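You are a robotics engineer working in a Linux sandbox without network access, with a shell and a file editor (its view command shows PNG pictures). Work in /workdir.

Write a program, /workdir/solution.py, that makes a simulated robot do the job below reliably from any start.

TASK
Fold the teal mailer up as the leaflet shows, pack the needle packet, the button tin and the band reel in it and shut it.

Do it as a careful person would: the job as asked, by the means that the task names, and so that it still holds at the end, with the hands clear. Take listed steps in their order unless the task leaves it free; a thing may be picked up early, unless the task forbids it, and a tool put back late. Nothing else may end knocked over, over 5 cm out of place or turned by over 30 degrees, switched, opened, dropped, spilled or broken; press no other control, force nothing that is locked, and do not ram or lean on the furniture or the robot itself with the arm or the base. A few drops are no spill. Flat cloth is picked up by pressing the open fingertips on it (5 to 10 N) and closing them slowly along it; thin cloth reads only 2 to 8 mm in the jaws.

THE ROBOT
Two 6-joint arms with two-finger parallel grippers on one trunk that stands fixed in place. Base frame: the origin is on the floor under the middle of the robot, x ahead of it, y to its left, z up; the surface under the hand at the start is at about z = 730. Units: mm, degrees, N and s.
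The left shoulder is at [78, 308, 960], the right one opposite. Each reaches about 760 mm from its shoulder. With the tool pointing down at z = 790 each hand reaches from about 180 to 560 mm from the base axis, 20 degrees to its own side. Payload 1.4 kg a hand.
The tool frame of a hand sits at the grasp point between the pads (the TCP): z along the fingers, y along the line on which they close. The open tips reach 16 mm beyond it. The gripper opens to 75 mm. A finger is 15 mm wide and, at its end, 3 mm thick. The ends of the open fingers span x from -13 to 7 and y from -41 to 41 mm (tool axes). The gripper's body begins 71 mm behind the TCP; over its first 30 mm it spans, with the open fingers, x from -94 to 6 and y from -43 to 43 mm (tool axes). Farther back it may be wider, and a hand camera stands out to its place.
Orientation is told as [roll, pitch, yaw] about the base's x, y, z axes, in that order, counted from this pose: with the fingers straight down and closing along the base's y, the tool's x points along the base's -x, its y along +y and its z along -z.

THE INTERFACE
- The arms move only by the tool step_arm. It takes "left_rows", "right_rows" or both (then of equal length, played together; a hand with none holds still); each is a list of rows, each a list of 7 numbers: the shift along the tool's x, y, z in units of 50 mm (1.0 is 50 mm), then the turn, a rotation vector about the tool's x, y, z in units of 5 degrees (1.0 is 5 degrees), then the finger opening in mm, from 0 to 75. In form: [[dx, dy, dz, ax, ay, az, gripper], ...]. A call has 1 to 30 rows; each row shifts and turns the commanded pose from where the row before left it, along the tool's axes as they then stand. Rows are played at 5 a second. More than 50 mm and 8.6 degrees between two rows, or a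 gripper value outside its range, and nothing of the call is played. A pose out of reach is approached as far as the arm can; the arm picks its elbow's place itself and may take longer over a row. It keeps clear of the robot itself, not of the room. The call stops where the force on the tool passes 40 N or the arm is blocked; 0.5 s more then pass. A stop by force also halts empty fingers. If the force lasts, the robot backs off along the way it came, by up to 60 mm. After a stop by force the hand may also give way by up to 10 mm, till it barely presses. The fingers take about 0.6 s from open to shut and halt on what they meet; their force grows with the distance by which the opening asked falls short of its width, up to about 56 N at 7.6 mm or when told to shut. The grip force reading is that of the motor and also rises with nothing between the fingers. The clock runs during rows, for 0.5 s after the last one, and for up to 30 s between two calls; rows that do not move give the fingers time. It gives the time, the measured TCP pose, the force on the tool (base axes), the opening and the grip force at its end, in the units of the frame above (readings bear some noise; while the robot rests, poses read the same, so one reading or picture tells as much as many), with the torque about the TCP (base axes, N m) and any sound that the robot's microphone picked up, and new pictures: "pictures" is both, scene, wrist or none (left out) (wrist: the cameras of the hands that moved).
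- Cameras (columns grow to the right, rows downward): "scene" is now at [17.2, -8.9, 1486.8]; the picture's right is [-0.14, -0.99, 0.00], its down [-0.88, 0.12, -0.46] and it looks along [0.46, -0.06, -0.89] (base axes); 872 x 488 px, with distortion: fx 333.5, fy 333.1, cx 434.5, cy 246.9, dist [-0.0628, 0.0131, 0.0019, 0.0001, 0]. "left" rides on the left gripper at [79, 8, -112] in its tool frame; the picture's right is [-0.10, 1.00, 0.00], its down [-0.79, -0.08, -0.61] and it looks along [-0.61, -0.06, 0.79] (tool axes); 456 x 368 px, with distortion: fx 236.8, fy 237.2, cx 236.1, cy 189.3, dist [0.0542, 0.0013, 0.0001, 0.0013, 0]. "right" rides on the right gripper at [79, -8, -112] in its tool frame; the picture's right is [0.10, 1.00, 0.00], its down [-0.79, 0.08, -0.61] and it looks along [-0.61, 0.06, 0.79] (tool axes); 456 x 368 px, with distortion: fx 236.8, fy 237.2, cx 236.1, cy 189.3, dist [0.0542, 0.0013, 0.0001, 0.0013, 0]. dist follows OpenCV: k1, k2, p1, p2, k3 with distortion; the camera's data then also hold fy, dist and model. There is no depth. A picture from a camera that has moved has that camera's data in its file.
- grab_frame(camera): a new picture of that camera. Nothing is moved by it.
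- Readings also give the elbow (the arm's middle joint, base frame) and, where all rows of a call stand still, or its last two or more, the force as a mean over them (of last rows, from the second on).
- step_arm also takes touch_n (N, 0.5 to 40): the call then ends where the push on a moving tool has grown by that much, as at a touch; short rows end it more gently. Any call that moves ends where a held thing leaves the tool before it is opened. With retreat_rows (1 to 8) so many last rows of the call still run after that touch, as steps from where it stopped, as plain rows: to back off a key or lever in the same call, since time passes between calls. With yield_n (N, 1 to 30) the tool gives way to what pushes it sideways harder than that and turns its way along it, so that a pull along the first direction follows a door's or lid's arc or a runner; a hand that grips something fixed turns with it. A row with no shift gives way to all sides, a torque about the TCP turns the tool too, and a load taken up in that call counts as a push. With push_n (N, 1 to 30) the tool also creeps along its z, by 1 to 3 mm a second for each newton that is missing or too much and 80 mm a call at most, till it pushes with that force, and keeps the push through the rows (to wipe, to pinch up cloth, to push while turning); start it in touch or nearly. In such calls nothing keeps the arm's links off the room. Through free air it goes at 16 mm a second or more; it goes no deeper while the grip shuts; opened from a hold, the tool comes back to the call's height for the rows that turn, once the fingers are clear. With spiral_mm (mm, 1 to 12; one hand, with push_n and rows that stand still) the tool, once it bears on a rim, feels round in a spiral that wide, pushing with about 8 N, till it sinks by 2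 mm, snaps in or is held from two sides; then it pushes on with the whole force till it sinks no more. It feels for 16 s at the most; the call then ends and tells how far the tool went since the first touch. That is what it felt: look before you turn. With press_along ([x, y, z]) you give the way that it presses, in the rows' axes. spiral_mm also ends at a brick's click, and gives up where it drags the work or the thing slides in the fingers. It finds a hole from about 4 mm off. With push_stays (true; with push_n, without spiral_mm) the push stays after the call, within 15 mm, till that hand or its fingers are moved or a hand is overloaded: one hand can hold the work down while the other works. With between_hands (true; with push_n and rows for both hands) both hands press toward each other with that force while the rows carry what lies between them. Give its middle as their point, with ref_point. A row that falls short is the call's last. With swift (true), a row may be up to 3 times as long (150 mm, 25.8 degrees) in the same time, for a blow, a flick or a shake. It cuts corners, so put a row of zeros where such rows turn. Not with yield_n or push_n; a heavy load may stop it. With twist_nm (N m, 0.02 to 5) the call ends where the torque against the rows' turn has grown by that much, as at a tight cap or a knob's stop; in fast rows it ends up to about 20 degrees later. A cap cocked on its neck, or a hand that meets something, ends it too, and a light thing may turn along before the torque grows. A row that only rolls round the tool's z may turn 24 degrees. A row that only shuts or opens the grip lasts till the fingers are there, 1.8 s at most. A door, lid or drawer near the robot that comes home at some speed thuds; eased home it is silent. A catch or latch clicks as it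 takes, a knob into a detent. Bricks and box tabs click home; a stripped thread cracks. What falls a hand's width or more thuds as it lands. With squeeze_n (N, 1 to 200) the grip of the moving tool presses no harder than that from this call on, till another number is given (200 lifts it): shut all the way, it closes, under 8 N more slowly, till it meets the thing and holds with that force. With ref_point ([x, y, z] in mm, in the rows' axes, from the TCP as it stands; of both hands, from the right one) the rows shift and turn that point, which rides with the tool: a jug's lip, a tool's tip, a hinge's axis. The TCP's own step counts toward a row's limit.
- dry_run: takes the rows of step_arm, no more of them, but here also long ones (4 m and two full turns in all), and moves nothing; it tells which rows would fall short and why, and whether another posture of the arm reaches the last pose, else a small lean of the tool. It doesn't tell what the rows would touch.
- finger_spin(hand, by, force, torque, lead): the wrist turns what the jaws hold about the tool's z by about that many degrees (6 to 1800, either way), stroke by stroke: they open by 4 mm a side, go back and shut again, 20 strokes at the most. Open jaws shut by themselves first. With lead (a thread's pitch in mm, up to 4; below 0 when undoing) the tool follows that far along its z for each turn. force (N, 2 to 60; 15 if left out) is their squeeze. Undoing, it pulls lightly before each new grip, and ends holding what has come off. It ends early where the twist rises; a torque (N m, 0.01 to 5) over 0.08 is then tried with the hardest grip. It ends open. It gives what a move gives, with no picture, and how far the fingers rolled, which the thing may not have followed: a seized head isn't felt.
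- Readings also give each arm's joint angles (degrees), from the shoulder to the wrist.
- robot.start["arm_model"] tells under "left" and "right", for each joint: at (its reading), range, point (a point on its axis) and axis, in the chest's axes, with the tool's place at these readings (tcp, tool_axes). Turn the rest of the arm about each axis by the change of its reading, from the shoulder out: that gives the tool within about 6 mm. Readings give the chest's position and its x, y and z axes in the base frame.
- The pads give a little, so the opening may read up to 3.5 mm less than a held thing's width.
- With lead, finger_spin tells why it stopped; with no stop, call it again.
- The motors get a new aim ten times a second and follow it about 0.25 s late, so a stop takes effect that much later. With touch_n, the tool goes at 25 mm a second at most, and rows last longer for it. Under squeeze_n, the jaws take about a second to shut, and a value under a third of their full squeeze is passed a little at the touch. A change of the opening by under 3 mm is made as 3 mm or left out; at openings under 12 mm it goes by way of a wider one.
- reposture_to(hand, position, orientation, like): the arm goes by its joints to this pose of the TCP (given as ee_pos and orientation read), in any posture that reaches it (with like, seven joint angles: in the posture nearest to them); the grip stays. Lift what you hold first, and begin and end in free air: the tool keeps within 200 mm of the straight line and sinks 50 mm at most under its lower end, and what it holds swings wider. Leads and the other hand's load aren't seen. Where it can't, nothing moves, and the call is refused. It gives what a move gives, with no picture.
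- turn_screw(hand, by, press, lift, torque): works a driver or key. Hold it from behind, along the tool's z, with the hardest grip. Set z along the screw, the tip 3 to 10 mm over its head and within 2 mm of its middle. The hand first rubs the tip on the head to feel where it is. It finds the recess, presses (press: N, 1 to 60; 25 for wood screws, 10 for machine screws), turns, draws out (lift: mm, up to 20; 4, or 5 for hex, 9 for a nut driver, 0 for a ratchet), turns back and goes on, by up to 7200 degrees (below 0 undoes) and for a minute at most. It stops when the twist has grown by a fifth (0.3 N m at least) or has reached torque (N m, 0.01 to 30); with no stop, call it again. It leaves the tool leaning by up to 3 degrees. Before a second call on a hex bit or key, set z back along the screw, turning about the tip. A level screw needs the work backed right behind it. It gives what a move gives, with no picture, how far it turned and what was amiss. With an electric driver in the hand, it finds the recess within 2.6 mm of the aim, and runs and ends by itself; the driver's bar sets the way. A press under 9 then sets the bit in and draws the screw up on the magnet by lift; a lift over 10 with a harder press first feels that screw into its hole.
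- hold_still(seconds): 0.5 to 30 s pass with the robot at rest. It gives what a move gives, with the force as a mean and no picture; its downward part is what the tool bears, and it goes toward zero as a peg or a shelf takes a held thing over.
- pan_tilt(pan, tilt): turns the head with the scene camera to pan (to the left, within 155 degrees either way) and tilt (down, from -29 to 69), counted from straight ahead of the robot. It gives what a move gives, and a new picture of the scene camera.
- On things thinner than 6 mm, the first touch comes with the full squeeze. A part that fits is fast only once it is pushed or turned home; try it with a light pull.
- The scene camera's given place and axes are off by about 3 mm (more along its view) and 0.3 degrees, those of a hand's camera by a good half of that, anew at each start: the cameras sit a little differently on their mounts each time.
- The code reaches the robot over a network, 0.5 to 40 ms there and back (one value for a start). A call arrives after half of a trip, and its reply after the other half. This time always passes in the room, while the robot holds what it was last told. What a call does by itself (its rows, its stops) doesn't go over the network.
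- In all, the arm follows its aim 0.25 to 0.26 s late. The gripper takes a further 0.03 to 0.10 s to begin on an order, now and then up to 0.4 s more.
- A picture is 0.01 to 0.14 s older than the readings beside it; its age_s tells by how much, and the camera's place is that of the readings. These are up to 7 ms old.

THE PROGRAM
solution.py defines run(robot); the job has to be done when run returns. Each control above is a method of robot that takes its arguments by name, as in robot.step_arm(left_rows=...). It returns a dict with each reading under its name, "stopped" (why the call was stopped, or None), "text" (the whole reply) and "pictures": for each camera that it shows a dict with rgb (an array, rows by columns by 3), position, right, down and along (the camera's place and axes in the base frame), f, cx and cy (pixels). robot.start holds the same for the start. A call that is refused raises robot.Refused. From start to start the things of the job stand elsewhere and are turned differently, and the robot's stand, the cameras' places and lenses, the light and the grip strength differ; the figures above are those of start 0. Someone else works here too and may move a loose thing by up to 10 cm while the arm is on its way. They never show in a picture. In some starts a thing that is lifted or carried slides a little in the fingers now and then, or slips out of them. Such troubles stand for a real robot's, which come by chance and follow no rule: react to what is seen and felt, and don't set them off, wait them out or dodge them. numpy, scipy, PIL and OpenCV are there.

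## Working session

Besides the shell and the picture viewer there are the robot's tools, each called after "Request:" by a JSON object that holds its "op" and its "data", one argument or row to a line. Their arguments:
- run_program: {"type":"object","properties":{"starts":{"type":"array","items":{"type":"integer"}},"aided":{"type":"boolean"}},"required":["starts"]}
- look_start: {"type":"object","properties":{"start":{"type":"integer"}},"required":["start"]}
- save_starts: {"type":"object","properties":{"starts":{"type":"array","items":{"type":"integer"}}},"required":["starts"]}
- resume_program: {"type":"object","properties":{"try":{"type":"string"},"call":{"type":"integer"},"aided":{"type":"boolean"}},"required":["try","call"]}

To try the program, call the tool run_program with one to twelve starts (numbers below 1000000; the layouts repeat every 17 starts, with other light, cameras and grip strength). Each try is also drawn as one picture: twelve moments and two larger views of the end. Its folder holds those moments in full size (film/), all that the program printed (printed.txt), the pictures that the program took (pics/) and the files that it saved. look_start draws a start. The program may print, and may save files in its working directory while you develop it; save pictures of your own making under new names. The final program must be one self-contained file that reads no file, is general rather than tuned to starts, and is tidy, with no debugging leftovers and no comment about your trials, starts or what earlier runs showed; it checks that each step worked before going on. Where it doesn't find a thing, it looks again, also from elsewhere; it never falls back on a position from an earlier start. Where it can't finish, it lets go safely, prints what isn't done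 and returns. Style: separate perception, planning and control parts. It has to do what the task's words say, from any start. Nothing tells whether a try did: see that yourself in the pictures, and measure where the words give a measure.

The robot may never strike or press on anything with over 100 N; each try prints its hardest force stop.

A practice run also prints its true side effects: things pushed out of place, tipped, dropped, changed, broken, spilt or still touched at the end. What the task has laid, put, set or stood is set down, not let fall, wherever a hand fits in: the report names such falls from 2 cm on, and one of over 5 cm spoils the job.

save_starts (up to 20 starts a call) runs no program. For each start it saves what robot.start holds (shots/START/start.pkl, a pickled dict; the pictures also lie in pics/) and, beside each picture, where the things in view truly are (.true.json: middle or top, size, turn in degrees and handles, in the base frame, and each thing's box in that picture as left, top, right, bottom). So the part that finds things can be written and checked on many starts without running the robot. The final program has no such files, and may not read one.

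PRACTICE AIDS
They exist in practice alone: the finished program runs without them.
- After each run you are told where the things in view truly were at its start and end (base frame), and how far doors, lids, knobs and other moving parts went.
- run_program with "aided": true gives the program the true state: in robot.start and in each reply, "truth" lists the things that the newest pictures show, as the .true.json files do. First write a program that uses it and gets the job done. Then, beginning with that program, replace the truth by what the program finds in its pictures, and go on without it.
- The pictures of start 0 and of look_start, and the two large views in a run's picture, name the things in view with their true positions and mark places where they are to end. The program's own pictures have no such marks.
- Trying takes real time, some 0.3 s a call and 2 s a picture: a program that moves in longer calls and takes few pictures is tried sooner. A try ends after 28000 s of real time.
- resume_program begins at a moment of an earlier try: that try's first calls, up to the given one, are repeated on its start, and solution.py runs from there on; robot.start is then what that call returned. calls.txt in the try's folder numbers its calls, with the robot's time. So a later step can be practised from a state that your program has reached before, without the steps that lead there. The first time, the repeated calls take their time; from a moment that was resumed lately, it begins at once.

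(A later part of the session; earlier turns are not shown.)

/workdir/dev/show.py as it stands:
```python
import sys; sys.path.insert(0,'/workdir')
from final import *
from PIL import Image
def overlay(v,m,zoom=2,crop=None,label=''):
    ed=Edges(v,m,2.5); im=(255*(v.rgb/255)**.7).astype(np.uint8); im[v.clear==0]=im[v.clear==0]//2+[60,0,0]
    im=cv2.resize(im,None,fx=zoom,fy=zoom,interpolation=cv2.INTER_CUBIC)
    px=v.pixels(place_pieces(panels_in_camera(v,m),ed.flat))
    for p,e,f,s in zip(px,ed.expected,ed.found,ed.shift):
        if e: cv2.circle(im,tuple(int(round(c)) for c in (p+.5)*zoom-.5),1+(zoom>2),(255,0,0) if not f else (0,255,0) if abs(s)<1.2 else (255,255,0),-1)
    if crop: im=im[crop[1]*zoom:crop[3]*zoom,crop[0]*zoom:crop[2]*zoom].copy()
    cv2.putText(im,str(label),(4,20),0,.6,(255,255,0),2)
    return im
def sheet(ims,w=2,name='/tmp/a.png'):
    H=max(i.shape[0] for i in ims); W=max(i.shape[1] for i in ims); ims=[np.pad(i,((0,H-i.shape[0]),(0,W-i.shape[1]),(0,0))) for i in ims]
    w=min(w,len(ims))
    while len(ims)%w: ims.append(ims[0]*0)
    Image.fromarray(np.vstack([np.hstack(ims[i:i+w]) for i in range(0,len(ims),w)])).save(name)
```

```bash
cd /workdir && cat src/a_geometry.py src/c_control.py
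```

```text
"""Fold the teal mailer, pack the three things into it and shut it.

Parts: geometry (card and arm models), perception (model fits to pictures, arm
calibration), control (soft-joint motion), planning (where things go), skills and the job.
Units are mm, degrees and N.  The mailer's frame has X along its front wall, Y toward
the lid and Z up from the table; a side is +1 (right) or -1 (left).
"""
import collections
import functools
import itertools

import cv2
import numpy as np
from scipy.optimize import least_squares

# ----------------------------------------------------------------------------- geometry

TABLE = 730.0
X, Y, Z = np.eye(3)
NO_FORCE = np.zeros(3)
LEFT, HEAD, RIGHT = -1, 0, 1
SIDES = (LEFT, RIGHT)
NAME = {LEFT: "left", HEAD: "scene", RIGHT: "right"}


class Failed(Exception):
    """A step did not give what it should."""


def rot(vector):
    """Rotation matrix of a rotation vector in degrees."""
    return cv2.Rodrigues(np.radians(np.asarray(vector, float)))[0]


def rot_vector(matrix):
    """Rotation vector in degrees of a rotation matrix."""
    sine = np.array([matrix[2, 1] - matrix[1, 2], matrix[0, 2] - matrix[2, 0], matrix[1, 0] - matrix[0, 1]]) / 2
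    if np.trace(matrix) > 2.99:
        return np.degrees(sine * (1 + sine @ sine / 6))
    return np.degrees(cv2.Rodrigues(np.ascontiguousarray(matrix))[0].ravel())


def norm(vector):
    return float(np.linalg.norm(vector))


def unit(vector):
    return np.asarray(vector, float) / norm(vector)


def wrap(angle, period=360.0):
    return (angle + period / 2) % period - period / 2


def at(side, x, y, z):
    """A point or vector given for the right side, mirrored for the left."""
    return np.array([side * x, y, z], float)


FINGERS_DOWN = np.diag([-1.0, 1.0, -1.0])


def aim(side, heading, tilt, roll=0.0, lean=0.0):
    """Tool axes in the mailer's frame, given for the right hand and mirrored for the left.

    The fingers are tilted from straight down toward the heading (0 is +Y, 90 is inward).
    """
    return (rot(Z * (side * heading + 90)) @ rot(-Y * tilt) @ rot(X * side * lean)
            @ FINGERS_DOWN @ rot(Z * side * roll))


def _panels():
    """name: (parent, a point of the crease, outward direction, convex outline) of the flat blank."""
    def both(half):
        return half + [(-x, y) for x, y in half[::-1]]

    panels = {
        "base": (None, (0, 0), (1, 0), both([(93, -54), (93, 54)])),
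        "front": ("base", (0, -54), (0, -1), both([(90, -116.7), (90, -54)])),
        "back": ("base", (0, 54), (0, 1), both([(90, 54), (90, 117)])),
        "lid": ("back", (0, 117), (0, 1), both([(82, 117), (82, 221.5)])),
        "tuck": ("lid", (0, 221.5), (0, 1),
                 both([(76.5, 221.5), (76.5, 255), (74, 265), (68, 272.5), (58, 276.5), (50, 277)])),
    }
    ear = [(90, 57.3), (135, 57.3), (139, 61), (139, 98.5), (113, 113), (90, 114.5)]
    right = {
        "front ear": ("front", 90, [(x, -y) for x, y in ear]),
        "back ear": ("back", 90, ear),
        "wing": ("lid", 82, [(82, 119.5), (95, 122.5), (105, 128.5), (120.5, 142.6), (134.7, 163), (134.7, 195.6),
                             (82, 214.2)]),
        "outer": ("base", 93, [(93, -54.5), (156, -54.5), (156, 54.5), (93, 54.5)]),
        "top": ("outer", 156, [(156, -50.5), (163, -50.5), (163, 50.5), (156, 50.5)]),
        "inner": ("top", 163, [(163, -50.5), (222.3, -47.5), (222.3, 47.5), (163, 50.5)]),
    }
    for side in SIDES:
        for name, (parent, crease, outline) in right.items():
            parent = part(side, parent) if parent in right else parent
            panels[part(side, name)] = (parent, (side * crease, 0), (side, 0), [(side * x, y) for x, y in outline])
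    return panels


def part(side, name):
    return f"{NAME[side]} {name}"


PANELS = _panels()
HALF_CARD = 1.5
THUMB_NOTCH = 11.0


def panel_frames(folds):
    """name: (R, t) taking flat coordinates (height from mid-card) to the mailer's frame."""
    frames = {}
    for name, (parent, crease, outward, _) in PANELS.items():
        if parent is None:
            frames[name] = (np.eye(3), Z * HALF_CARD)
            continue
        turn = rot(np.array([outward[1], -outward[0], 0]) * folds.get(name, 0.0))
        crease = np.array([*crease, 0.0])
        R, t = frames[parent]
        frames[name] = (R @ turn, t + R @ (crease - turn @ crease))
    return frames


def on(folds, name, x, y, out=0.0):
    """Flat point (x, y) of a panel, `out` mm from mid-card toward the outside, in the mailer's frame."""
    R, t = panel_frames(folds)[name]
    return R @ [x, y, -out] + t


class Mailer:
    """What is believed of the mailer: its pose in the base frame and the angles of its creases."""

    POSE = ("x", "y", "z", "roll", "pitch", "yaw")

    def __init__(self, **values):
        self.values = {"x": 0.0, "y": 0.0, "z": TABLE, "roll": 0.0, "pitch": 0.0, "yaw": 0.0, **values}
        v = self.values
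        self.origin = np.array([v["x"], v["y"], v["z"]], float)
        self.yaw = v["yaw"]
        self.axes = rot(Z * v["yaw"]) @ rot([v["roll"], v["pitch"], 0.0])
        self.folds = {name: angle for name, angle in v.items() if name not in self.POSE}

    def __getitem__(self, name):
        return self.values.get(name, 0.0)

    def but(self, changes=None, **more):
        return Mailer(**{**self.values, **(changes or {}), **more})

    def world(self, points):
        return np.asarray(points, float) @ self.axes.T + self.origin

    def local(self, points):
        return (np.asarray(points, float) - self.origin) @ self.axes


ROOM = Mailer(yaw=-90.0)    # a frame on the table's plane under the robot: X to the right, Y ahead

JOINTS = [0, 1, 3, 4, 5, 6]
WRIST_CENTRE = np.array([-44.0, 0.0, -167.0])
TIP = 16.0
FINGER_SPHERES = 16


class Chain:
    """Forward and inverse kinematics of one arm, from the robot's arm model."""

    def __init__(self, start, side):
        model = start["arm_model"][NAME[side]]
        chest = np.array(start["chest position"], float)
        self.side = side
        self.zero = np.array(model["at"], float)[JOINTS]
        self.range = np.array(model["range"], float)[JOINTS]
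        self.points = np.array(model["point"], float)[JOINTS] + chest
        self.axes = np.array([unit(axis) for axis in np.array(model["axis"], float)[JOINTS]])
        self.tcp = np.array(model["tcp"], float) + chest
        u, _, vt = np.linalg.svd(np.array(model["tool_axes"], float).T)
        self.tool = u @ vt

    def links(self, q):
        """TCP, tool axes, and a point and the axis of each joint."""
        R, t, points, axes = np.eye(3), np.zeros(3), [], []
        for point, axis, angle in zip(self.points, self.axes, q - self.zero):
            points.append(R @ point + t)
            axes.append(R @ axis)
            turn = rot(axis * angle)
            t = t + R @ (point - turn @ point)
            R = R @ turn
        return R @ self.tcp + t, R @ self.tool, np.array(points), np.array(axes)

    def pose(self, q):
        return self.links(q)[:2]

    def solve(self, p, R, seed=None):
        """Joint angles for a TCP pose, near the seed or in the usual posture, and the error left."""
        if seed is None:
            wrist = p + R @ WRIST_CENTRE - self.points[0]
            seed = [self.side * np.degrees(np.arctan2(wrist[1], wrist[0])), 30, 70, 30, 90, 0]
        q = np.array(seed, float)
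        for _ in range(60):
            p_now, R_now, points, axes = self.links(q)
            error = np.r_[p - p_now, 3 * rot_vector(R @ R_now.T)]
            if np.abs(error).max() < 0.02:
                break
            jacobian = np.vstack([np.radians(np.cross(axes, p_now - points)).T, 3 * axes.T])
            step = np.linalg.solve(jacobian.T @ jacobian + 1e-3 * np.eye(6), jacobian.T @ error)
            q += step * min(1.0, 20 / np.abs(step).max())
        return q, norm(error)

    def margin(self, q):
        """Degrees to the nearest joint limit."""
        return float(np.minimum(q - self.range[:, 0], self.range[:, 1] - q).min())

    def gravity(self, q):
        """Torque in N m that the arm's own weight puts on each joint."""
        _, R, points, axes = self.links(q)
        masses = [(1, 1.3, (points[1] + points[2]) / 2), (2, 1.0, (points[2] + points[3]) / 2),
                  (3, 0.45, points[3]), (4, 0.4, points[4]), (5, 0.75, points[5] + R[:, 2] * 50)]
        torque = np.zeros(6)
        for link, mass, centre in masses:
            arms, ax = centre - points[:link + 1], axes[:link + 1]
            torque[:link + 1] += 9.81e-3 * mass * (arms[:, 0] * ax[:, 1] - arms[:, 1] * ax[:, 0])
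        return torque

    def spheres(self, q, opening):
        """Centres and radii of spheres that roughly fill the arm; those of the fingers come first."""
        p, R, points, axes = self.links(q)
        finger = [(0, 12, 3), (-2, -4, 4), (-16, -6, 3), (-2, -25, 7), (-30, -25, 6), (-4, -52, 11),
                  (-45, -50, 11), (-86, -62, 11)]
        hand = [(x, f * (opening / 2 + r), z, r) for x, z, r in finger for f in (-1, 1)]
        hand += [(x, y, -80, 12) for x in (-80, -44, -6) for y in (-31, 31)]
        hand += [(-44, 0, z, 31) for z in (-95, -125, -155, -185)]
        hand += [(79, -8 * self.side, -112, 17), (50, 0, -112, 8), (20, 0, -112, 8)]
        hand = np.array(hand, float)
        wrist = p + R @ WRIST_CENTRE
        ahead = unit(points[4] - wrist)
        up = np.cross(axes[3], ahead)
        up *= np.sign(up @ (points[3] - wrist))
        arm = [(*(wrist + ahead * 45), 31), (*(wrist + ahead * 68), 31), (*(wrist + ahead * 50 + up * 40), 28)]
        arm += [(*(points[3] + axes[3] * a), 33) for a in (-15, 15)]
        arm += [(*(points[2] + (points[3] - points[2]) * u), 38) for u in (0.8, 0.6, 0.4, 0.2)]
        arm = np.array(arm)
        return np.vstack([hand[:, :3] @ R.T + p, arm[:, :3]]), np.r_[hand[:, 3], arm[:, 3]]


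# ------------------------------------------------------------------------------ control

To = collections.namedtuple("To", "tip axes opening force", defaults=(None,) * 4)
To.__doc__ = "A waypoint: a fingertip's place, the tool's axes, the opening and the push.  What is left out stays."
PAUSE = To()

STIFFNESS = np.array([80.0, 80, 80, 10, 10, 10])    # N m per radian of each joint's servo
FRICTION = np.array([0.17, 0.66, 0.35, 0.2, 0.3, 0.3])    # degrees by which a moving motor trails
BACKLASH = np.array([0.13, 0, 0, 0, 0, 0])
FLEX = 0.08    # a link gives by this share of its servo's give
TRIM_LIMIT = np.array([2.0, 2, 2, 8, 8, 8])


class Arm:
    """One arm: where its joints stand, and what it was last told."""

    def __init__(self, start, side):
        self.side, self.name, self.chain = side, NAME[side], Chain(start, side)
        self.errors = ArmErrors(self.chain)
        self.opening = 75.0
        self.read(start)
        self.restart()

    def read(self, reply):
        roll, pitch, yaw = reply[self.name + "_orientation"]
        axes = rot(Z * yaw) @ rot(Y * pitch) @ rot(X * roll) @ FINGERS_DOWN
        self.motors = self.chain.solve(np.array(reply[self.name + "_ee_pos"], float), axes,
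                                       np.array(reply[self.name + "_joint angles"], float)[JOINTS])[0]
        self.gap = float(reply[self.name + "_opening"])

    def restart(self):
        """The robot's command starts afresh from where the arm stands."""
        self.goal, self.command = self.motors, self.motors
        self.slide, self.trim, self.force = np.zeros(6), np.zeros(6), NO_FORCE

    @property
    def give(self):
        """Degrees by which a load holds each motor off its command."""
        return self.command - self.motors - FRICTION * self.slide

    @property
    def joints(self):
        return self.motors - BACKLASH * self.slide - FLEX * self.give

    def finger(self, finger, opening=None):
        """The end of one finger (+1, -1), or the point between both (0), in tool axes."""
        return np.array([0.0, finger * ((self.opening if opening is None else opening) / 2 + 1), TIP])

    def reach(self, p, R, seed=None):
        """The joint angles at which the TCP truly has this pose; at a joint's limit the tool may lean a little."""
        q, axes = seed, R
        for _ in range(5):
            q, error = self.errors.joints_for(p, axes, q)
            if error > 1 or norm(rot_vector(R.T @ axes)) > 10:
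                break
            if self.chain.margin(q) > 1.5:
                return q
            q = q.clip(*(self.chain.range + [2.5, -2.5]).T)
            axes = self.errors.tool_pose(q)[1]
        raise Failed(f"the {self.name} hand cannot reach {np.round(p)}")

    def leverage(self, q, lever):
        """Joint torques in N m per newton at a point that lies `lever` from the TCP."""
        p, _, points, axes = self.chain.links(q)
        return np.cross(axes, p + lever - points) / 1000

    def row(self, q, opening, force, lever):
        """The step_arm row that brings the soft joints to q while the point at `lever` exerts the force."""
        self.slide = np.clip(self.slide + (q - self.goal) / 0.15, -1, 1)
        give = (1 + FLEX) * np.degrees(self.leverage(q, lever) @ force / STIFFNESS)
        command = q + self.trim + (FRICTION + BACKLASH) * self.slide + give
        p, R = self.chain.pose(self.command)
        while True:
            p_next, R_next = self.chain.pose(command)
            shift, turn = R.T @ (p_next - p), rot_vector(R.T @ R_next)
            if norm(shift) < 49 and norm(turn) < 8.4:
                break
            command = self.command + 0.9 * (command - self.command)
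        self.goal, self.command, self.opening, self.force = q, command, opening, force
        return [float(v) for v in (*(shift / 50), *(turn / 5), opening)]


class Rig:
    """Both arms and the cameras.  Waypoints count in the mailer's frame unless another is named."""

    def __init__(self, robot):
        self.robot = robot
        self.arms = {side: Arm(robot.start, side) for side in SIDES}
        self.calibration = Calibration({side: arm.chain for side, arm in self.arms.items()})
        self.mailer = self.work_pose = Mailer(x=400.0, yaw=-90.0)
        self.clicks = 0

    def calibrate(self, calibration):
        self.calibration = calibration
        for side, arm in self.arms.items():
            arm.errors = calibration.arms[side]

    def turn_head(self, pan):
        self.take(self.robot.pan_tilt(pan=pan, tilt=62))

    def view(self, camera=HEAD):
        """A new picture, with its camera's true pose and with the arms masked."""
        picture = self.robot.grab_frame(camera=NAME[camera])["pictures"][NAME[camera]]
        position, axes = told_pose(picture)
        if camera == HEAD:
            shot = Shot(HEAD, None, (position, axes))
        else:
            p, R = self.arms[camera].chain.pose(self.arms[camera].motors)
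            shot = Shot(camera, self.arms[camera].joints, (R.T @ (position - p), R.T @ axes))
        view = View(picture, *self.calibration.camera_pose(shot))
        view.shot = shot
        for side, arm in self.arms.items():
            view.hide_gripper(*arm.errors.tool_pose(arm.joints), arm.gap)
            if side != camera:
                centres, radii = arm.errors.spheres(arm.joints, arm.gap)
                view.hide(centres[FINGER_SPHERES:], radii[FINGER_SPHERES:] + 7)
        return view

    def tip(self, side, finger=0, goal=False, frame=None):
        """Where a fingertip is (or is meant to be), and the tool's axes."""
        arm, frame = self.arms[side], frame or self.mailer
        p, R = arm.errors.tool_pose(arm.goal if goal else arm.joints)
        return frame.local(p + R @ arm.finger(finger)), frame.axes.T @ R

    def push(self, side, finger=0):
        """The force that a fingertip exerts, from how far the motors trail their command."""
        arm = self.arms[side]
        leverage = arm.leverage(arm.joints, arm.errors.tool_pose(arm.joints)[1] @ arm.finger(finger))
        torque = np.radians(arm.give) * STIFFNESS
        weight = 1 / (np.radians(FRICTION + 0.15) * STIFFNESS)
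        return np.linalg.lstsq(leverage * weight[:, None], torque * weight, rcond=None)[0] @ self.mailer.axes

    def steps(self, side, path, finger, frame, step, by_joints):
        """The path cut into rows: (joints, opening, force, lever) each."""
        arm = self.arms[side]
        tip, axes = self.tip(side, finger, True, frame)
        now, q, rows = To(tip, axes, arm.opening, arm.force @ frame.axes), arm.goal, []
        for way in path:
            way = To(*[old if new is None else np.asarray(new, float) for old, new in zip(now, way)])
            turn = rot_vector(now.axes.T @ way.axes)
            count = max(1, norm(way.tip - now.tip) / step, norm(turn) / 6.5, norm(way.force - now.force) / 1.5,
                        abs(way.opening - now.opening) / 15 * abs(finger))
            if by_joints:
                R = frame.axes @ way.axes
                q_from, q_to = q, arm.reach(frame.world(way.tip) - R @ arm.finger(finger, way.opening), R)
                count = max(count, np.abs(q_to - q_from).max() / 4.5)
            for u in np.linspace(0, 1, int(np.ceil(count - 1e-3)) + 1)[1:]:
                opening = float(now.opening + (way.opening - now.opening) * (u if finger else 1))
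                R = frame.axes @ now.axes @ rot(turn * u)
                lever = R @ arm.finger(finger, opening)
                if by_joints:
                    q = q_from + (q_to - q_from) * u
                else:
                    q = arm.reach(frame.world(now.tip + (way.tip - now.tip) * u) - lever, R, q)
                rows.append((q, opening, frame.axes @ (now.force + (way.force - now.force) * u), lever))
            now = way
        return rows

    def move(self, paths, fingers=None, frame=None, step=20.0, by_joints=False, trim=None, **options):
        """Play paths (side: waypoints) together.

        `fingers` tells which fingertip the waypoints mean.  `trim` is the share of the present
        joint error to add to the command from now on; without it, earlier trim fades out.
        """
        plan = {side: self.steps(side, path, (fingers or {}).get(side, 0), frame or self.mailer, step, by_joints)
                for side, path in paths.items()}
        count = max(map(len, plan.values()))
        trims = {}
        for side, rows in plan.items():
            arm = self.arms[side]
            rows += rows[-1:] * (count - len(rows))
            final = np.zeros(6) if trim is None else arm.trim + trim * (arm.goal - arm.joints)
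            trims[side] = np.linspace(arm.trim, final.clip(-TRIM_LIMIT, TRIM_LIMIT), count + 1)[1:]
        return self.play(plan, trims, options)

    def play(self, plan, trims, options, tries=3):
        count = len(next(iter(plan.values())))
        for first in range(0, count, 30):
            rows = {}
            for side, steps in plan.items():
                arm, rows[NAME[side] + "_rows"] = self.arms[side], []
                for index in range(first, min(count, first + 30)):
                    arm.trim = trims[side][index]
                    rows[NAME[side] + "_rows"].append(arm.row(*steps[index]))
            reply = self.take(self.robot.step_arm(**rows, **options))
            short = [arm for arm in self.arms.values() if any(key.startswith(arm.name + " hand") for key in reply)]
            if reply["stopped"] or short:
                return self.after_stop(reply, plan, trims, options, first, short, tries)
        return reply

    def after_stop(self, reply, plan, trims, options, first, short, tries):
        """A grip that slid along the card ends a call too: then go on from there.  Other stops fail."""
        resting = {side: (arm.goal, arm.opening, arm.force, arm.errors.tool_pose(arm.goal)[1] @ arm.finger(0))
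                   for side, arm in self.arms.items() if side not in plan}
        for arm in self.arms.values() if reply["stopped"] else short:
            arm.restart()
        if short or "left the tool" not in reply["stopped"] or not tries:
            raise Failed(reply["stopped"] or f"the {short[0].name} hand fell short")
        apart = sum(np.array([norm(step[0] - self.arms[side].joints) for step in steps[first:first + 30]])
                    for side, steps in plan.items())
        first += int(apart.argmin())
        plan = {side: steps[first:first + 1] * 2 + steps[first:] for side, steps in plan.items()}
        count = len(next(iter(plan.values())))
        plan.update({side: [step] * count for side, step in resting.items()})
        return self.play(plan, {side: np.zeros((count, 6)) for side in plan}, options, tries - 1)

    def go(self, side, *path, finger=0, **options):
        return self.move({side: path}, {side: finger}, **options)

    def fly(self, side, *path, **options):
        """Go through free air, by the joints."""
        return self.go(side, *path, step=35.0, by_joints=True, **options)

    def wait(self, seconds):
        return self.take(self.robot.hold_still(seconds=seconds))

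    def take(self, reply):
        for arm in self.arms.values():
            arm.read(reply)
        self.clicks += str(reply.get("heard", "")).count("click")
        return reply
```

Request:
{"op": "resume_program", "data": {
  "try": "069_start3",
  "call": 390,
  "aided": true
}}

```text
start 3: the program ran to its end; ended at 1126 s after 208 calls; force stops 0; side effects: none; picture: runs/070_start3/film.png
truly, at the start (base frame, mm): teal mailer middle [383.0, 81.0, 731.0], turned -59.0 degrees; needle packet middle [554.0, -309.0, 738.0], turned -90.0 degrees; teal mailer inside top [387.0, 83.0, 733.0], turned -59.0 degrees; button tin middle [416.0, 369.0, 738.0], turned 20.0 degrees; band reel middle [426.0, -190.0, 738.0], turned 31.0 degrees; teal mailer right front ear middle [369.0, -60.0, 731.0], turned to -0.0 degrees (shut 90.0, open 0.0); teal mailer left outer wall middle [320.0, 188.0, 731.0], turned to -0.0 degrees (shut 90.0, open 0.0); teal mailer left front ear middle [253.0, 136.0, 731.0], turned to -0.0 degrees (shut 90.0, open 0.0); teal mailer front wall middle [310.0, 37.0, 731.0], turned to 0.0 degrees (shut 90.0, open 0.0); teal mailer left wall top middle [302.0, 218.0, 731.0], turned to 0.0 degrees (shut 90.0, open 0.0); teal mailer right outer wall middle [447.0, -27.0, 731.0], turned to -0.0 degrees (shut 90.0, open 0.0); teal mailer right wall top middle [465.0, -57.0, 731.0], turned to 0.0 degrees (shut 90.0, open 0.0); teal mailer left inner wall middle [284.0, 248.0, 731.0], turned to 0.0 degrees (shut 90.0, open 0.0); teal mailer right inner wall middle [482.0, -86.0, 731.0], turned to 0.0 degrees (shut 90.0, open 0.0); teal mailer left back ear middle [398.0, 222.0, 731.0], turned to 0.0 degrees (shut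 90.0, open 0.0); teal mailer back wall middle [457.0, 125.0, 731.0], turned to -0.0 degrees (shut 90.0, open 0.0)
truly, at the end (base frame, mm): teal mailer middle [367.0, 81.0, 731.0], turned -97.0 degrees; needle packet middle [370.0, 79.0, 741.0], turned -7.0 degrees; teal mailer inside top [371.0, 80.0, 733.0], turned -97.0 degrees; button tin middle [393.0, 125.0, 741.0], turned -89.0 degrees; band reel middle [380.0, 29.0, 741.0], turned 95.0 degrees; teal mailer left lid wing middle [401.0, 159.0, 844.0], turned to 91.9 degrees (shut 90.0, open 0.0); frame riser middle [315.0, 566.0, 737.0], turned 90.0 degrees; wing nut middle [385.0, 566.0, 739.0], turned 16.0 degrees; teal mailer left wall top middle [378.0, 170.0, 795.0], turned to 82.4 degrees (shut 90.0, open 0.0); teal mailer left outer wall middle [379.0, 174.0, 763.0], turned to 89.6 degrees (shut 90.0, open 0.0); teal mailer left inner wall middle [378.0, 167.0, 764.0], turned to 96.9 degrees (shut 90.0, open 0.0); frame riser middle [315.0, 624.0, 737.0], turned 90.0 degrees; wing nut middle [385.0, 624.0, 739.0], turned 4.0 degrees; teal mailer tuck flap middle [380.0, 79.0, 903.0], turned to 71.6 degrees (shut 90.0, open 0.0); teal mailer lid middle [414.0, 75.0, 847.0], turned to 7.6 degrees (shut 90.0, open 0.0); frame riser middle [315.0, 682.0, 737.0], turned 90.0 degrees
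truly, parts that move: teal mailer right front ear turns from 90 (shut) to 0 (open) degrees: -0 at the start, -0 to 90.1 on the way, 89.5 at the end; teal mailer left outer wall turns from 90 (shut) to 0 (open) degrees: -0 at the start, -0 to 90.4 on the way, 89.6 at the end; teal mailer left front ear turns from 90 (shut) to 0 (open) degrees: -0 at the start, -0 to 90.1 on the way, 89.5 at the end; teal mailer front wall turns from 90 (shut) to 0 (open) degrees: 0 at the start, 0 to 89.7 on the way, 89.7 at the end; teal mailer left wall top turns from 90 (shut) to 0 (open) degrees: 0 at the start, -0.6 to 98.6 on the way, 82.4 at the end; teal mailer right outer wall turns from 90 (shut) to 0 (open) degrees: -0 at the start, -0 to 90.4 on the way, 89.6 at the end; teal mailer right wall top turns from 90 (shut) to 0 (open) degrees: 0 at the start, -0.2 to 99.8 on the way, 89.8 at the end; teal mailer left inner wall turns from 90 (shut) to 0 (open) degrees: 0 at the start, 0 to 110.3 on the way, 96.9 at the end
the mailer is not seen well enough; trying again
the mailer is not seen well enough; giving up
```

```bash
cd /workdir && cat runs/070_start3/out.txt | cut -c1-260; cat runs/070_start3/printed.txt | head -20
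```

```text
== 10 pack the needle packet, the button tin and the band reel from #390 t=0
#392 take_stock (392,-1,-91) d(2,1,-0) rt=81/90
#402 pack (392,-1,-91) d(2,1,-0) rt=81/90 ri=98/89
#409 take_stock (392,-1,-91) d(2,1,-0) rt=81/90 ri=98/89
#419 pack (392,-1,-91) d(2,1,-0) rt=81/90 ri=98/89
#426 take_stock (392,-1,-91) d(3,0,-0) rt=81/90 ri=98/89
#436 pack (392,-1,-91) d(3,0,-0) rt=81/90 ri=98/89
#443 take_stock (392,-1,-91) d(3,0,-0) rt=81/90 ri=98/90
== 11 fold the tuck flap from #444 t=851
#448 inspect (390,-1,-91) d(1,0,-0) L=-2/-1 T=2/0 rt=81/90 ri=98/90
#450 approach (391,-1,-91) d(2,0,-0) B=91/89 rt=81/90 ri=98/90
#454 hold_lid (390,-1,-91) d(2,1,-0) B=90/90 rt=81/90 ri=98/90
#456 approach (390,-1,-91) d(2,1,-0) L=1/0 T=-1/0 rt=81/90 ri=98/90
#472 inspect (389,-1,-91) d(2,1,-0) L=1/0 T=66/66 rt=81/90 ri=98/90
== 12 fold the left wing from #472 t=895
#476 inspect (389,-1,-92) d(2,1,-1) L=1/0 T=66/66 lw=0/1 rt=81/90 ri=98/90
#478 approach (390,-2,-91) d(3,0,-0) L=1/0 T=65/66 rt=81/90 ri=98/90
#508 inspect (390,-1,-92) d(1,1,0) L=1/1 T=66/66 lw=87/85 rt=81/90 ri=98/90
#510 approach (391,-1,-92) d(2,1,0) L=2/1 T=65/66 rt=81/90 ri=98/90
#529 inspect (393,-0,-92) d(2,1,-0) L=2/1 T=66/66 lw=94/92 rt=81/90 ri=98/90
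== 13 fold the right wing from #529 t=996
#533 inspect (392,-0,-92) d(1,1,-0) L=1/1 T=67/66 rw=1/0 rt=81/90 ri=98/90
#535 approach (393,-0,-92) d(2,1,-0) L=2/1 T=66/66 rt=81/90 ri=98/90
#556 inspect (396,0,-92) d(2,1,0) L=1/0 T=66/66 rw=95/93 rt=81/90 ri=98/90
== 14 shut the lid from #556 t=1044
#560 inspect (395,0,-92) d(1,1,-0) L=1/0 T=66/66 rt=81/90 ri=98/90
#562 approach (396,0,-92) d(2,1,0) rt=81/90 ri=98/90
#574 STOP stopped in row 4 (left hand): the held thing left the tool; the commanded pose is now the measured one shut:2086 shut_lid:1754
#574 NOTE stopped in row 4 (left hand) the held thing left the tool; the commanded pose is now the measured one
#584 inspect (396,0,-92) d(29,-81,5) L=90/8 T=88/72 rt=81/90 ri=98/90
#584 >>> the mailer is not seen well enough; trying again
#593 inspect (396,0,-92) d(29,-81,5) L=90/8 T=88/72 rt=81/90 ri=98/90
#593 >>> the mailer is not seen well enough; giving up
Traceback (most recent call last):
  File "/workdir/dev/harness.py", line 69, in run
    snap(i); Pr(f'== {i} {name} from #{tap.n} t={tap.t:.0f}'); F.attempt(job.rig,stage,*([tries] if tries else [])); snap(i+1)
                                                               ~~~~~~~~~^^^^^^^^^^^^^^^^^^^^^^^^^^^^^^^^^^^^^^^^^^^
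  File "/workdir/final.py", line 2119, in attempt
    raise Failed("no try is left")
final.Failed: no try is left

the mailer is not seen well enough; trying again
the mailer is not seen well enough; giving up
```

View /workdir/runs/070_start3/film.png

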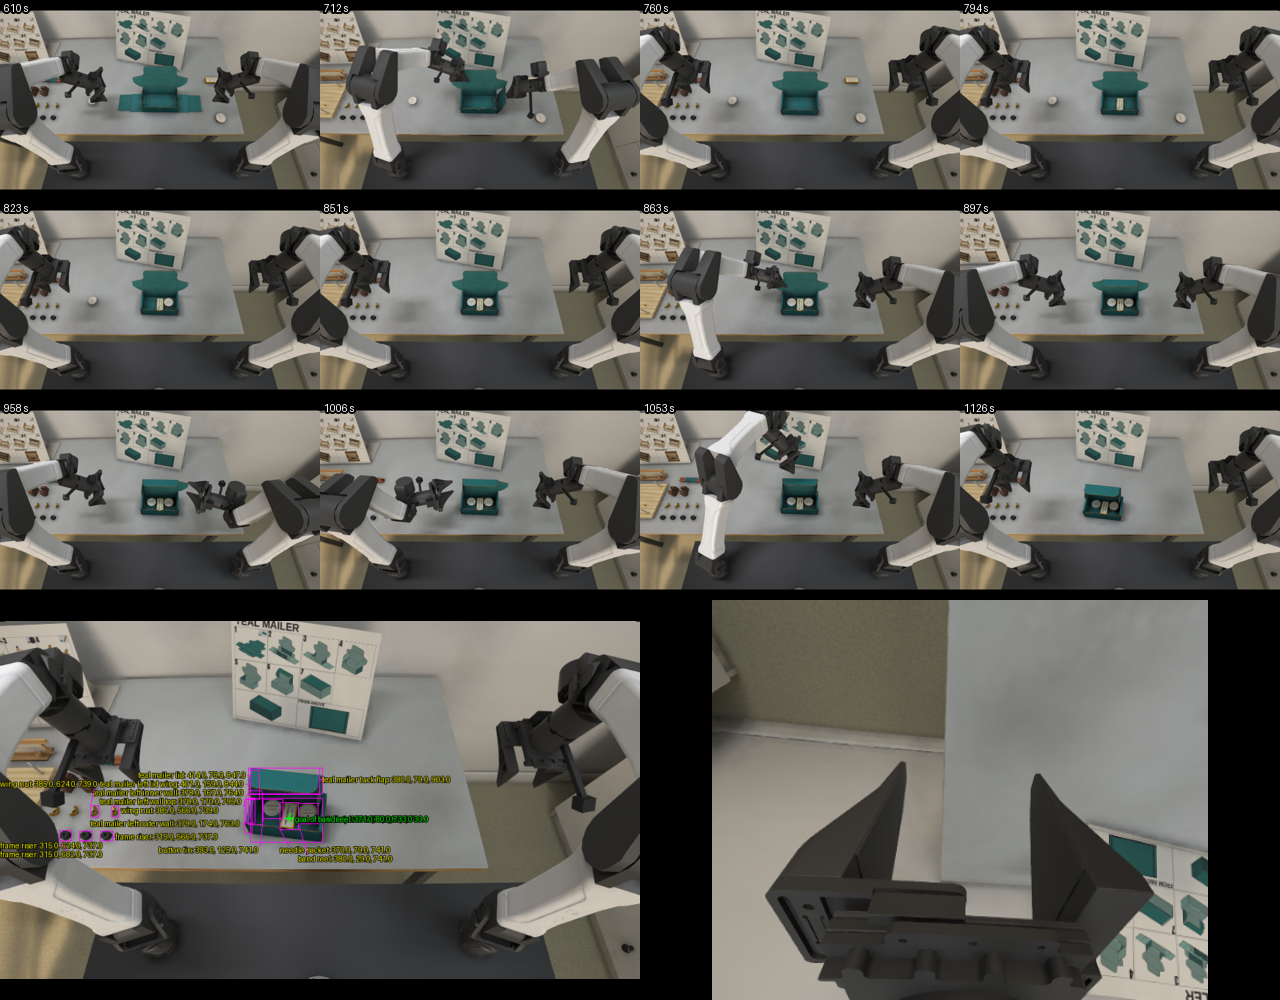

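```bash
cd /workdir && python3 dev/rp.py 070_start3 560 586 | cut -c1-260; cat dev/harness.py; cat dev/sheet.py; ls runs/070_start3 runs/070_start3/film
```

```text
560 look:1227  right
561 approach:1258 l [-24.6  36.4 227.6] e[ 0.4 -0.4 -3.8] F[-0.2  0.3  1.6] o75
562 look:1227  scene
563 shut_lid:1743 l [ 14.4  33.8 179.2] e[-0.6 -3.  -0.2] F[-0.1  0.3  0.8] o75
564 shut_lid:1745 l [ 13.5 -31.3 138.2] e[-1.4 -2.5 -8.1] F[-1.   0.5 -0. ] o75
565 shut_lid:1747 r [126.2  71.3  57.6] e[ 1.2 -0.6  2.7] F[-0.3 -0.1 -0.3] o0
566 shut_lid:1748 r [25.8 58.1 45.8] e[ 0.8 -0.8 -2.1] F[-0.2  0.  -0.3] o0
567 shut_lid:1751 l [ 14.4 -42.5 125.4] e[-0.6  9.5 -2.2] F[-0.1 -0.4  0.2] o63 | r [26.1 55.9 46.6] e[ 1.  -3.  -1.3] F[-0.2 -0.  -0.2] o0
568 shut_lid:1751 l [ 13.9 -50.2 111.3] e[-1.   4.3  1.2] F[ 0.6  0.2 -1.6] o63 | r [24.8 52.8 48.5] e[-0.3 -6.1  0.6] F[-0.   0.3  0.2] o0
569 shut_lid:1751 l [ 16.  -38.5 101.8] e[1.1 9.8 3.6] F[ 0.3 -0.2 -1. ] o56 | r [24.7 52.6 48.8] e[-0.4 -6.2  1. ] F[0.  0.3 0.4] o0
570 shut_lid:1751 l [ 16.4 -25.8  95.4] e[ 1.5 13.3  5.4] F[ 0.6 -0.4 -1.7] o49 | r [25.  52.1 48.2] e[-0.1 -6.6  0.3] F[0.3 0.2 0.7] o0
571 shut_lid:1751 l [ 17.9 -27.6  89.6] e[ 2.9 13.9 10.1] F[-0.1 -2.3 -1.5] o48 | r [25.  55.6 48.6] e[-0.2 -3.   0.8] F[0.4 0.1 0.7] o0
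572 shut_lid:1751 l [ 18.8 -31.4  81.5] e[ 3.9 12.6 12.6] F[ 1.  -2.  -4.6] o47 | r [24.3 57.5 49.5] e[-0.9 -1.1  1.7] F[0.6 0.3 0.9] o0
573 shut_lid:1753 r [135.4  77.7  52.7] e[ 0.4 -2.2 -2.2] F[ 0.3 -0.1  0.4] o0
574 shut_lid:1754 
575 after_stop:992 l [20.9  9.4 99.5] e[ 5.9  5.9 13.5] F[ 0.3  0.6 -3.1] o47
576 shut_lid:1755 l [ 22.2  21.2 102.5] e[ 7.3 20.3 17.6] F[ 1.3 -0.4 -6.2] o47
577 shut_lid:1756 l [ 20.8  35.2 103.8] e[ 5.9 51.1 38.2] F[  5.1  -1.2 -18.2] o60
578 shut_lid:1757 
579 lift_off:1272 l [  7.2 -49.2 118.6] e[ -7.7  -3.  -13.5] F[1.1 0.5 0.8] o60
580 shut_lid:1759 r [179.9  38.7  97.2] e[-0.1 -1.2 -2.7] F[0.5 0.2 1.1] o0
581 stand_by:1493 l [-252.4  -28.9  132.3] e[-2.4 -3.8 -2.7] F[ 1.6  1.8 -0.6] o75 | r [249.9 -24.3 136.6] e[-0.1  0.8  1.6] F[-0.6  0.6 -1.2] o75
582 look:1227  scene
583 look:1227  left
584 look:1227  right
585 withdraw:2094 l [-252.4  -29.1  132.3] e[-2.4 -4.  -2.7] F[ 1.5  1.7 -0.4] o75 | r [250.  -24.5 136.4] e[-0.   0.6  1.4] F[-0.6  0.6 -1.3] o75
586 withdraw:2098 l [-253.2  -29.   132.4] e[-3.2 -3.8 -2.6] F[ 1.9  1.9 -1.2] o75 | r [250.1 -24.5 136.4] e[0.1 0.7 1.4] F[-0.6  0.6 -1.4] o75
"""dev only: runs the job with logging, truth comparison and stage snapshots"""
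import sys,pickle,traceback,builtins,time,copy,importlib.util,os; sys.path.insert(0,'/workdir')
import numpy as np
np.set_printoptions(precision=1,suppress=True,linewidth=200)
import final as F
_f=[None]
def Pr(*a):
    if _f[0] is None: _f[0]=open('out.txt','w')
    builtins.print(*a,file=_f[0],flush=True)
TN={'front wall':'front','back wall':'back','lid':'lid','tuck flap':'tuck'}
for h in('left','right'):
    for a,b in {'front ear':'front ear','back ear':'back ear','outer wall':'outer','wall top':'top','inner wall':'inner','lid wing':'wing'}.items(): TN[f'{h} {a}']=f'{h} {b}'
short=lambda n:''.join(w[0] for w in n.split()) if ' ' in n else n[0].upper()
def truth(r):
    v={}
    for t in r.get('truth',[]):
        n=t['name']
        if n=='teal mailer': v.update(x=t['centre'][0],y=t['centre'][1],yaw=t['yaw'],tilt=t['tilt'])
        elif n.startswith('teal mailer ') and n[12:] in TN: v[TN[n[12:]]]=ANG(t)
        elif n in('needle packet','button tin','band reel'): v[n]=(np.array(t['centre']),t['yaw'],t['tilt'])
    return v
def ANG(t): return t.get('now',0)
class Tap:
    def __init__(s,robot,n=0): s.rb=robot; s.start=robot.start; s.Refused=robot.Refused; s.log=[]; s.n=n; s.rig=None; s.true={}; s.t=0
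    def __getattr__(s,name):
        def call(**k):
            r=getattr(s.rb,name)(**k); s.n+=1; s.t=r.get('time',s.t); s.true.update(truth(r))
            fr=[f for f in traceback.extract_stack()[:-1] if f.filename.endswith('final.py') and f.name not in('play','move','go','fly','view','<listcomp>','attempt','run','take','wait')]
            s.log.append(dict(n=s.n,call=name,r={a:b for a,b in r.items() if a!='text'},where=' '.join(f'{f.name}:{f.lineno}' for f in fr[-3:]),mailer=s.rig and s.rig.mailer.values))
            if r.get('stopped'): Pr(f'#{s.n} STOP',r['stopped'],s.log[-1]['where'])
            for a in r:
                if a=='heard' or ' hand' in a: Pr(f'#{s.n} NOTE',a,r[a])
            return r
        return call
def instrument(tap,verbose):
    look=F.look
    def look2(rig,*c,**k):
        try: return look(rig,*c,**k)
        finally:
            m=rig.mailer; t=tap.true; c=[k for x in c for k in([x] if isinstance(x,str) else x[0])]; who=traceback.extract_stack()[-2].name
            d=f"d({m['x']-t['x']:.0f},{m['y']-t['y']:.0f},{F.wrap(m.yaw-t['yaw']):.0f})" if 'x' in t else ''
            Pr(f"#{tap.n} {who} ({m['x']:.0f},{m['y']:.0f},{m.yaw:.0f}) {d}",' '.join(f"{short(n)}={m[n]:.0f}/{t.get(n,np.nan):.0f}" for n in F.PANELS if n in c or abs(m[n]-t.get(n,m[n]))>7))
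    F.look=look2
    mv=F.Rig.move
    def move(s,paths,fingers=None,*a,**k):
        r=mv(s,paths,fingers,*a,**k); info={}
        for h in paths:
            f=(fingers or {}).get(h,0); p=s.tip(h,f)[0]; info[h]=(p,p-s.tip(h,f,True)[0],s.push(h,f),s.arms[h].gap)
        tap.log[-1]['info']=info
        return r
    F.Rig.move=move
    def pr(*a): Pr(f'#{tap.n} >>>',*a); builtins.print(*a)
    F.print=pr
def runner(first=0,last=99,prev=None,extra=None,verbose=0,tries=None):
    """prev: run folder whose snapshot before stage `first` is resumed"""
    def run(robot):
        tap=Tap(robot); instrument(tap,verbose); snaps={}
        if prev:
            snaps=pickle.load(open(f'/workdir/runs/{prev}/snaps.pkl','rb')); tap.n,blob=snaps[first]; job=pickle.loads(blob); job.rig.robot=tap; snaps={k:v for k,v in snaps.items() if k<=first}; fresh=F.Job(F.Rig(tap)); job.__dict__={**fresh.__dict__,**job.__dict__}; job.rig.__dict__={**fresh.rig.__dict__,'work_pose':F.Mailer(x=412.,yaw=-90.),**job.rig.__dict__}
        else: job=F.Job(F.Rig(tap))
        tap.rig=job.rig
        def snap(i):
            job.rig.robot=None; keep=job.sightings
            if i>1: job.sightings=[]
            snaps[i]=(tap.n,pickle.dumps(job)); job.rig.robot=tap; job.sightings=keep
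        try:
            for i,(name,stage) in enumerate(job.stages()):
                if first<=i<=last:
                    snap(i); Pr(f'== {i} {name} from #{tap.n} t={tap.t:.0f}'); F.attempt(job.rig,stage,*([tries] if tries else [])); snap(i+1)
            if extra: extra(job,tap)
            Pr(f'== end #{tap.n} t={tap.t:.0f}')
        except Exception: Pr(traceback.format_exc()[-500:])
        finally:
            pickle.dump(dict(start=tap.start,log=tap.log),open('log.pkl','wb')); pickle.dump(snaps,open('snaps.pkl','wb'))
    return run
import sys,pickle,glob,numpy as np,cv2
from PIL import Image
run=sorted(glob.glob(f'/workdir/runs/{sys.argv[1]}*'))[-1]; L=pickle.load(open(run+'/log.pkl','rb'))
sel=[int(a) for a in sys.argv[3:]]; cams=sys.argv[2]; ims=[]
for e in L['log']:
    if sel and e['n'] not in sel: continue
    for c,p in e['r'].get('pictures',{}).items():
        if c[0] not in cams: continue
        im=p['rgb']
        if c=='scene': im=cv2.resize(im[110:390,265:612],(456,368),interpolation=cv2.INTER_CUBIC)
        else: im=im[::-1,::-1]
        im=(255*(im/255)**.7).astype(np.uint8).copy(); cv2.putText(im,f"{e['n']}{c[0]}",(4,20),0,.7,(255,255,0),2); ims.append(im)
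ims=ims[-12:]
w=min(4,len(ims))
while len(ims)%w: ims.append(ims[0]*0)
Image.fromarray(np.vstack([np.hstack(ims[i:i+w]) for i in range(0,len(ims),w)])).save('/tmp/a.png')
runs/070_start3:
calls.txt
film
film.png
log.pkl
out.txt
pics
printed.txt
snaps.pkl
solution.py

runs/070_start3/film:
00_610s.png
01_712s.png
02_760s.png
03_794s.png
04_823s.png
05_851s.png
06_863s.png
07_897s.png
08_958s.png
09_1006s.png
10_1053s.png
11_1126s.png
```

```bash
cd /workdir && grep -n "def shut2" -A 75 dev/ex.py | cut -c1-220 | head -150
```

```text
258:def shut2(b,s,x=-15):
259-    h,o=hand(s),hand(-s); A0=dict(b.A); f=-int(np.sign(SR(s,0)[1,1])); sh=np.zeros(3)
260-    def pose(L,t,r,g=None,th=None):
261-        A={**A0,'Lid':L,'Tk':t}; p=on(A,'Tk',s*x,221.5+r,1.5); d=on(A,'Lid',s*x,221.5-r,1.5)-p
262-        return p+sh,SR(s,np.degrees(np.arctan2(d[2],d[1])) if th is None else th,np.interp(L,[0,50],[42,30])),g or min(75,np.linalg.norm(d))
263-    b.go(h,(pose(0,66,16,75,-8)[0]+V(s,40,0,45),SR(s,-8,42),75),f=f,step=30,ang=7,joint=1); b.go(h,(pose(0,66,16)[0]+Z*25,),(pose(0,66,16)[0]+Z*3,),f=f)
264-    b.go(h,(*pose(10,68,16,75,-8),[0,-1,-3]),(*pose(22,68,18,75,-10),[0,-.7,-3]),(*pose(34,70,24,75,-14),[0,0,-3]),f=f,pic='both',A=None)
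265-    backstop(b,-s,25); b.go(o,(V(-s,25,59,48),),A=None); y0=b.tip(o)[0][1]
266-    for L,t,r in((42,72,38),(46,85,42),(48,100,43),(50,115,43),(50,115,43),(57,115,42),(64,113,41)):
267-        Fy=np.interp(t,[70,115],[.3,3.3])
268-        b.move({h:[(*pose(L,t,r),[0,Fy,-2.8]),(None,)],o:[(None,None,None,-Y*Fy*.6)]},f={h:f},pic='both',A=None,adapt=.6); Pr(b.tip(h,f)[0],b.tip(h,f)[0]-b.tip(h,f,1)[0],b.force(h,f))
269-def shut3(b,s,x=-15):
270-    h,o=hand(s),hand(-s); A0=dict(b.A); f=int(np.sign(SR(s,0)[1,1]))
271-    P=lambda L,r:on({**A0,'Lid':L},'Lid',s*x,221.5-r,1.5); N=lambda L:Rx(L)@-Y
272-    b.go(o,(V(-s,25,75,45),None,None,Z*0),(V(-s,135,80,55),),A=None)
273-    b.go(h,(P(60,52),SR(s,33),47,-Z*2),(P(68,50),SR(s,36),47,-Z*2),f=f,pic='both',A=None,adapt=.6)
274-    b.go(h,(P(68,48),SR(s,15),54,N(68)*3),f=f,pic='both',A=None,keep=1)
275-    b.go(h,(P(72,45),SR(s,0),75,N(72)*4),f=f,pic='both',A=None,keep=1)
276-    b.go(h,(P(82,40),SR(s,0),75,N(82)*5),f=f,pic='both',A=None)
277-    b.go(h,(P(90,35),SR(s,-8),75,N(90)*10),f=f,pic='both',A=None)
278-    b.go(h,(None,None,None,Z*0),(P(90,35)+Z*40,),f=f,pic='both',A=None); wait(b,10); b.look()
```

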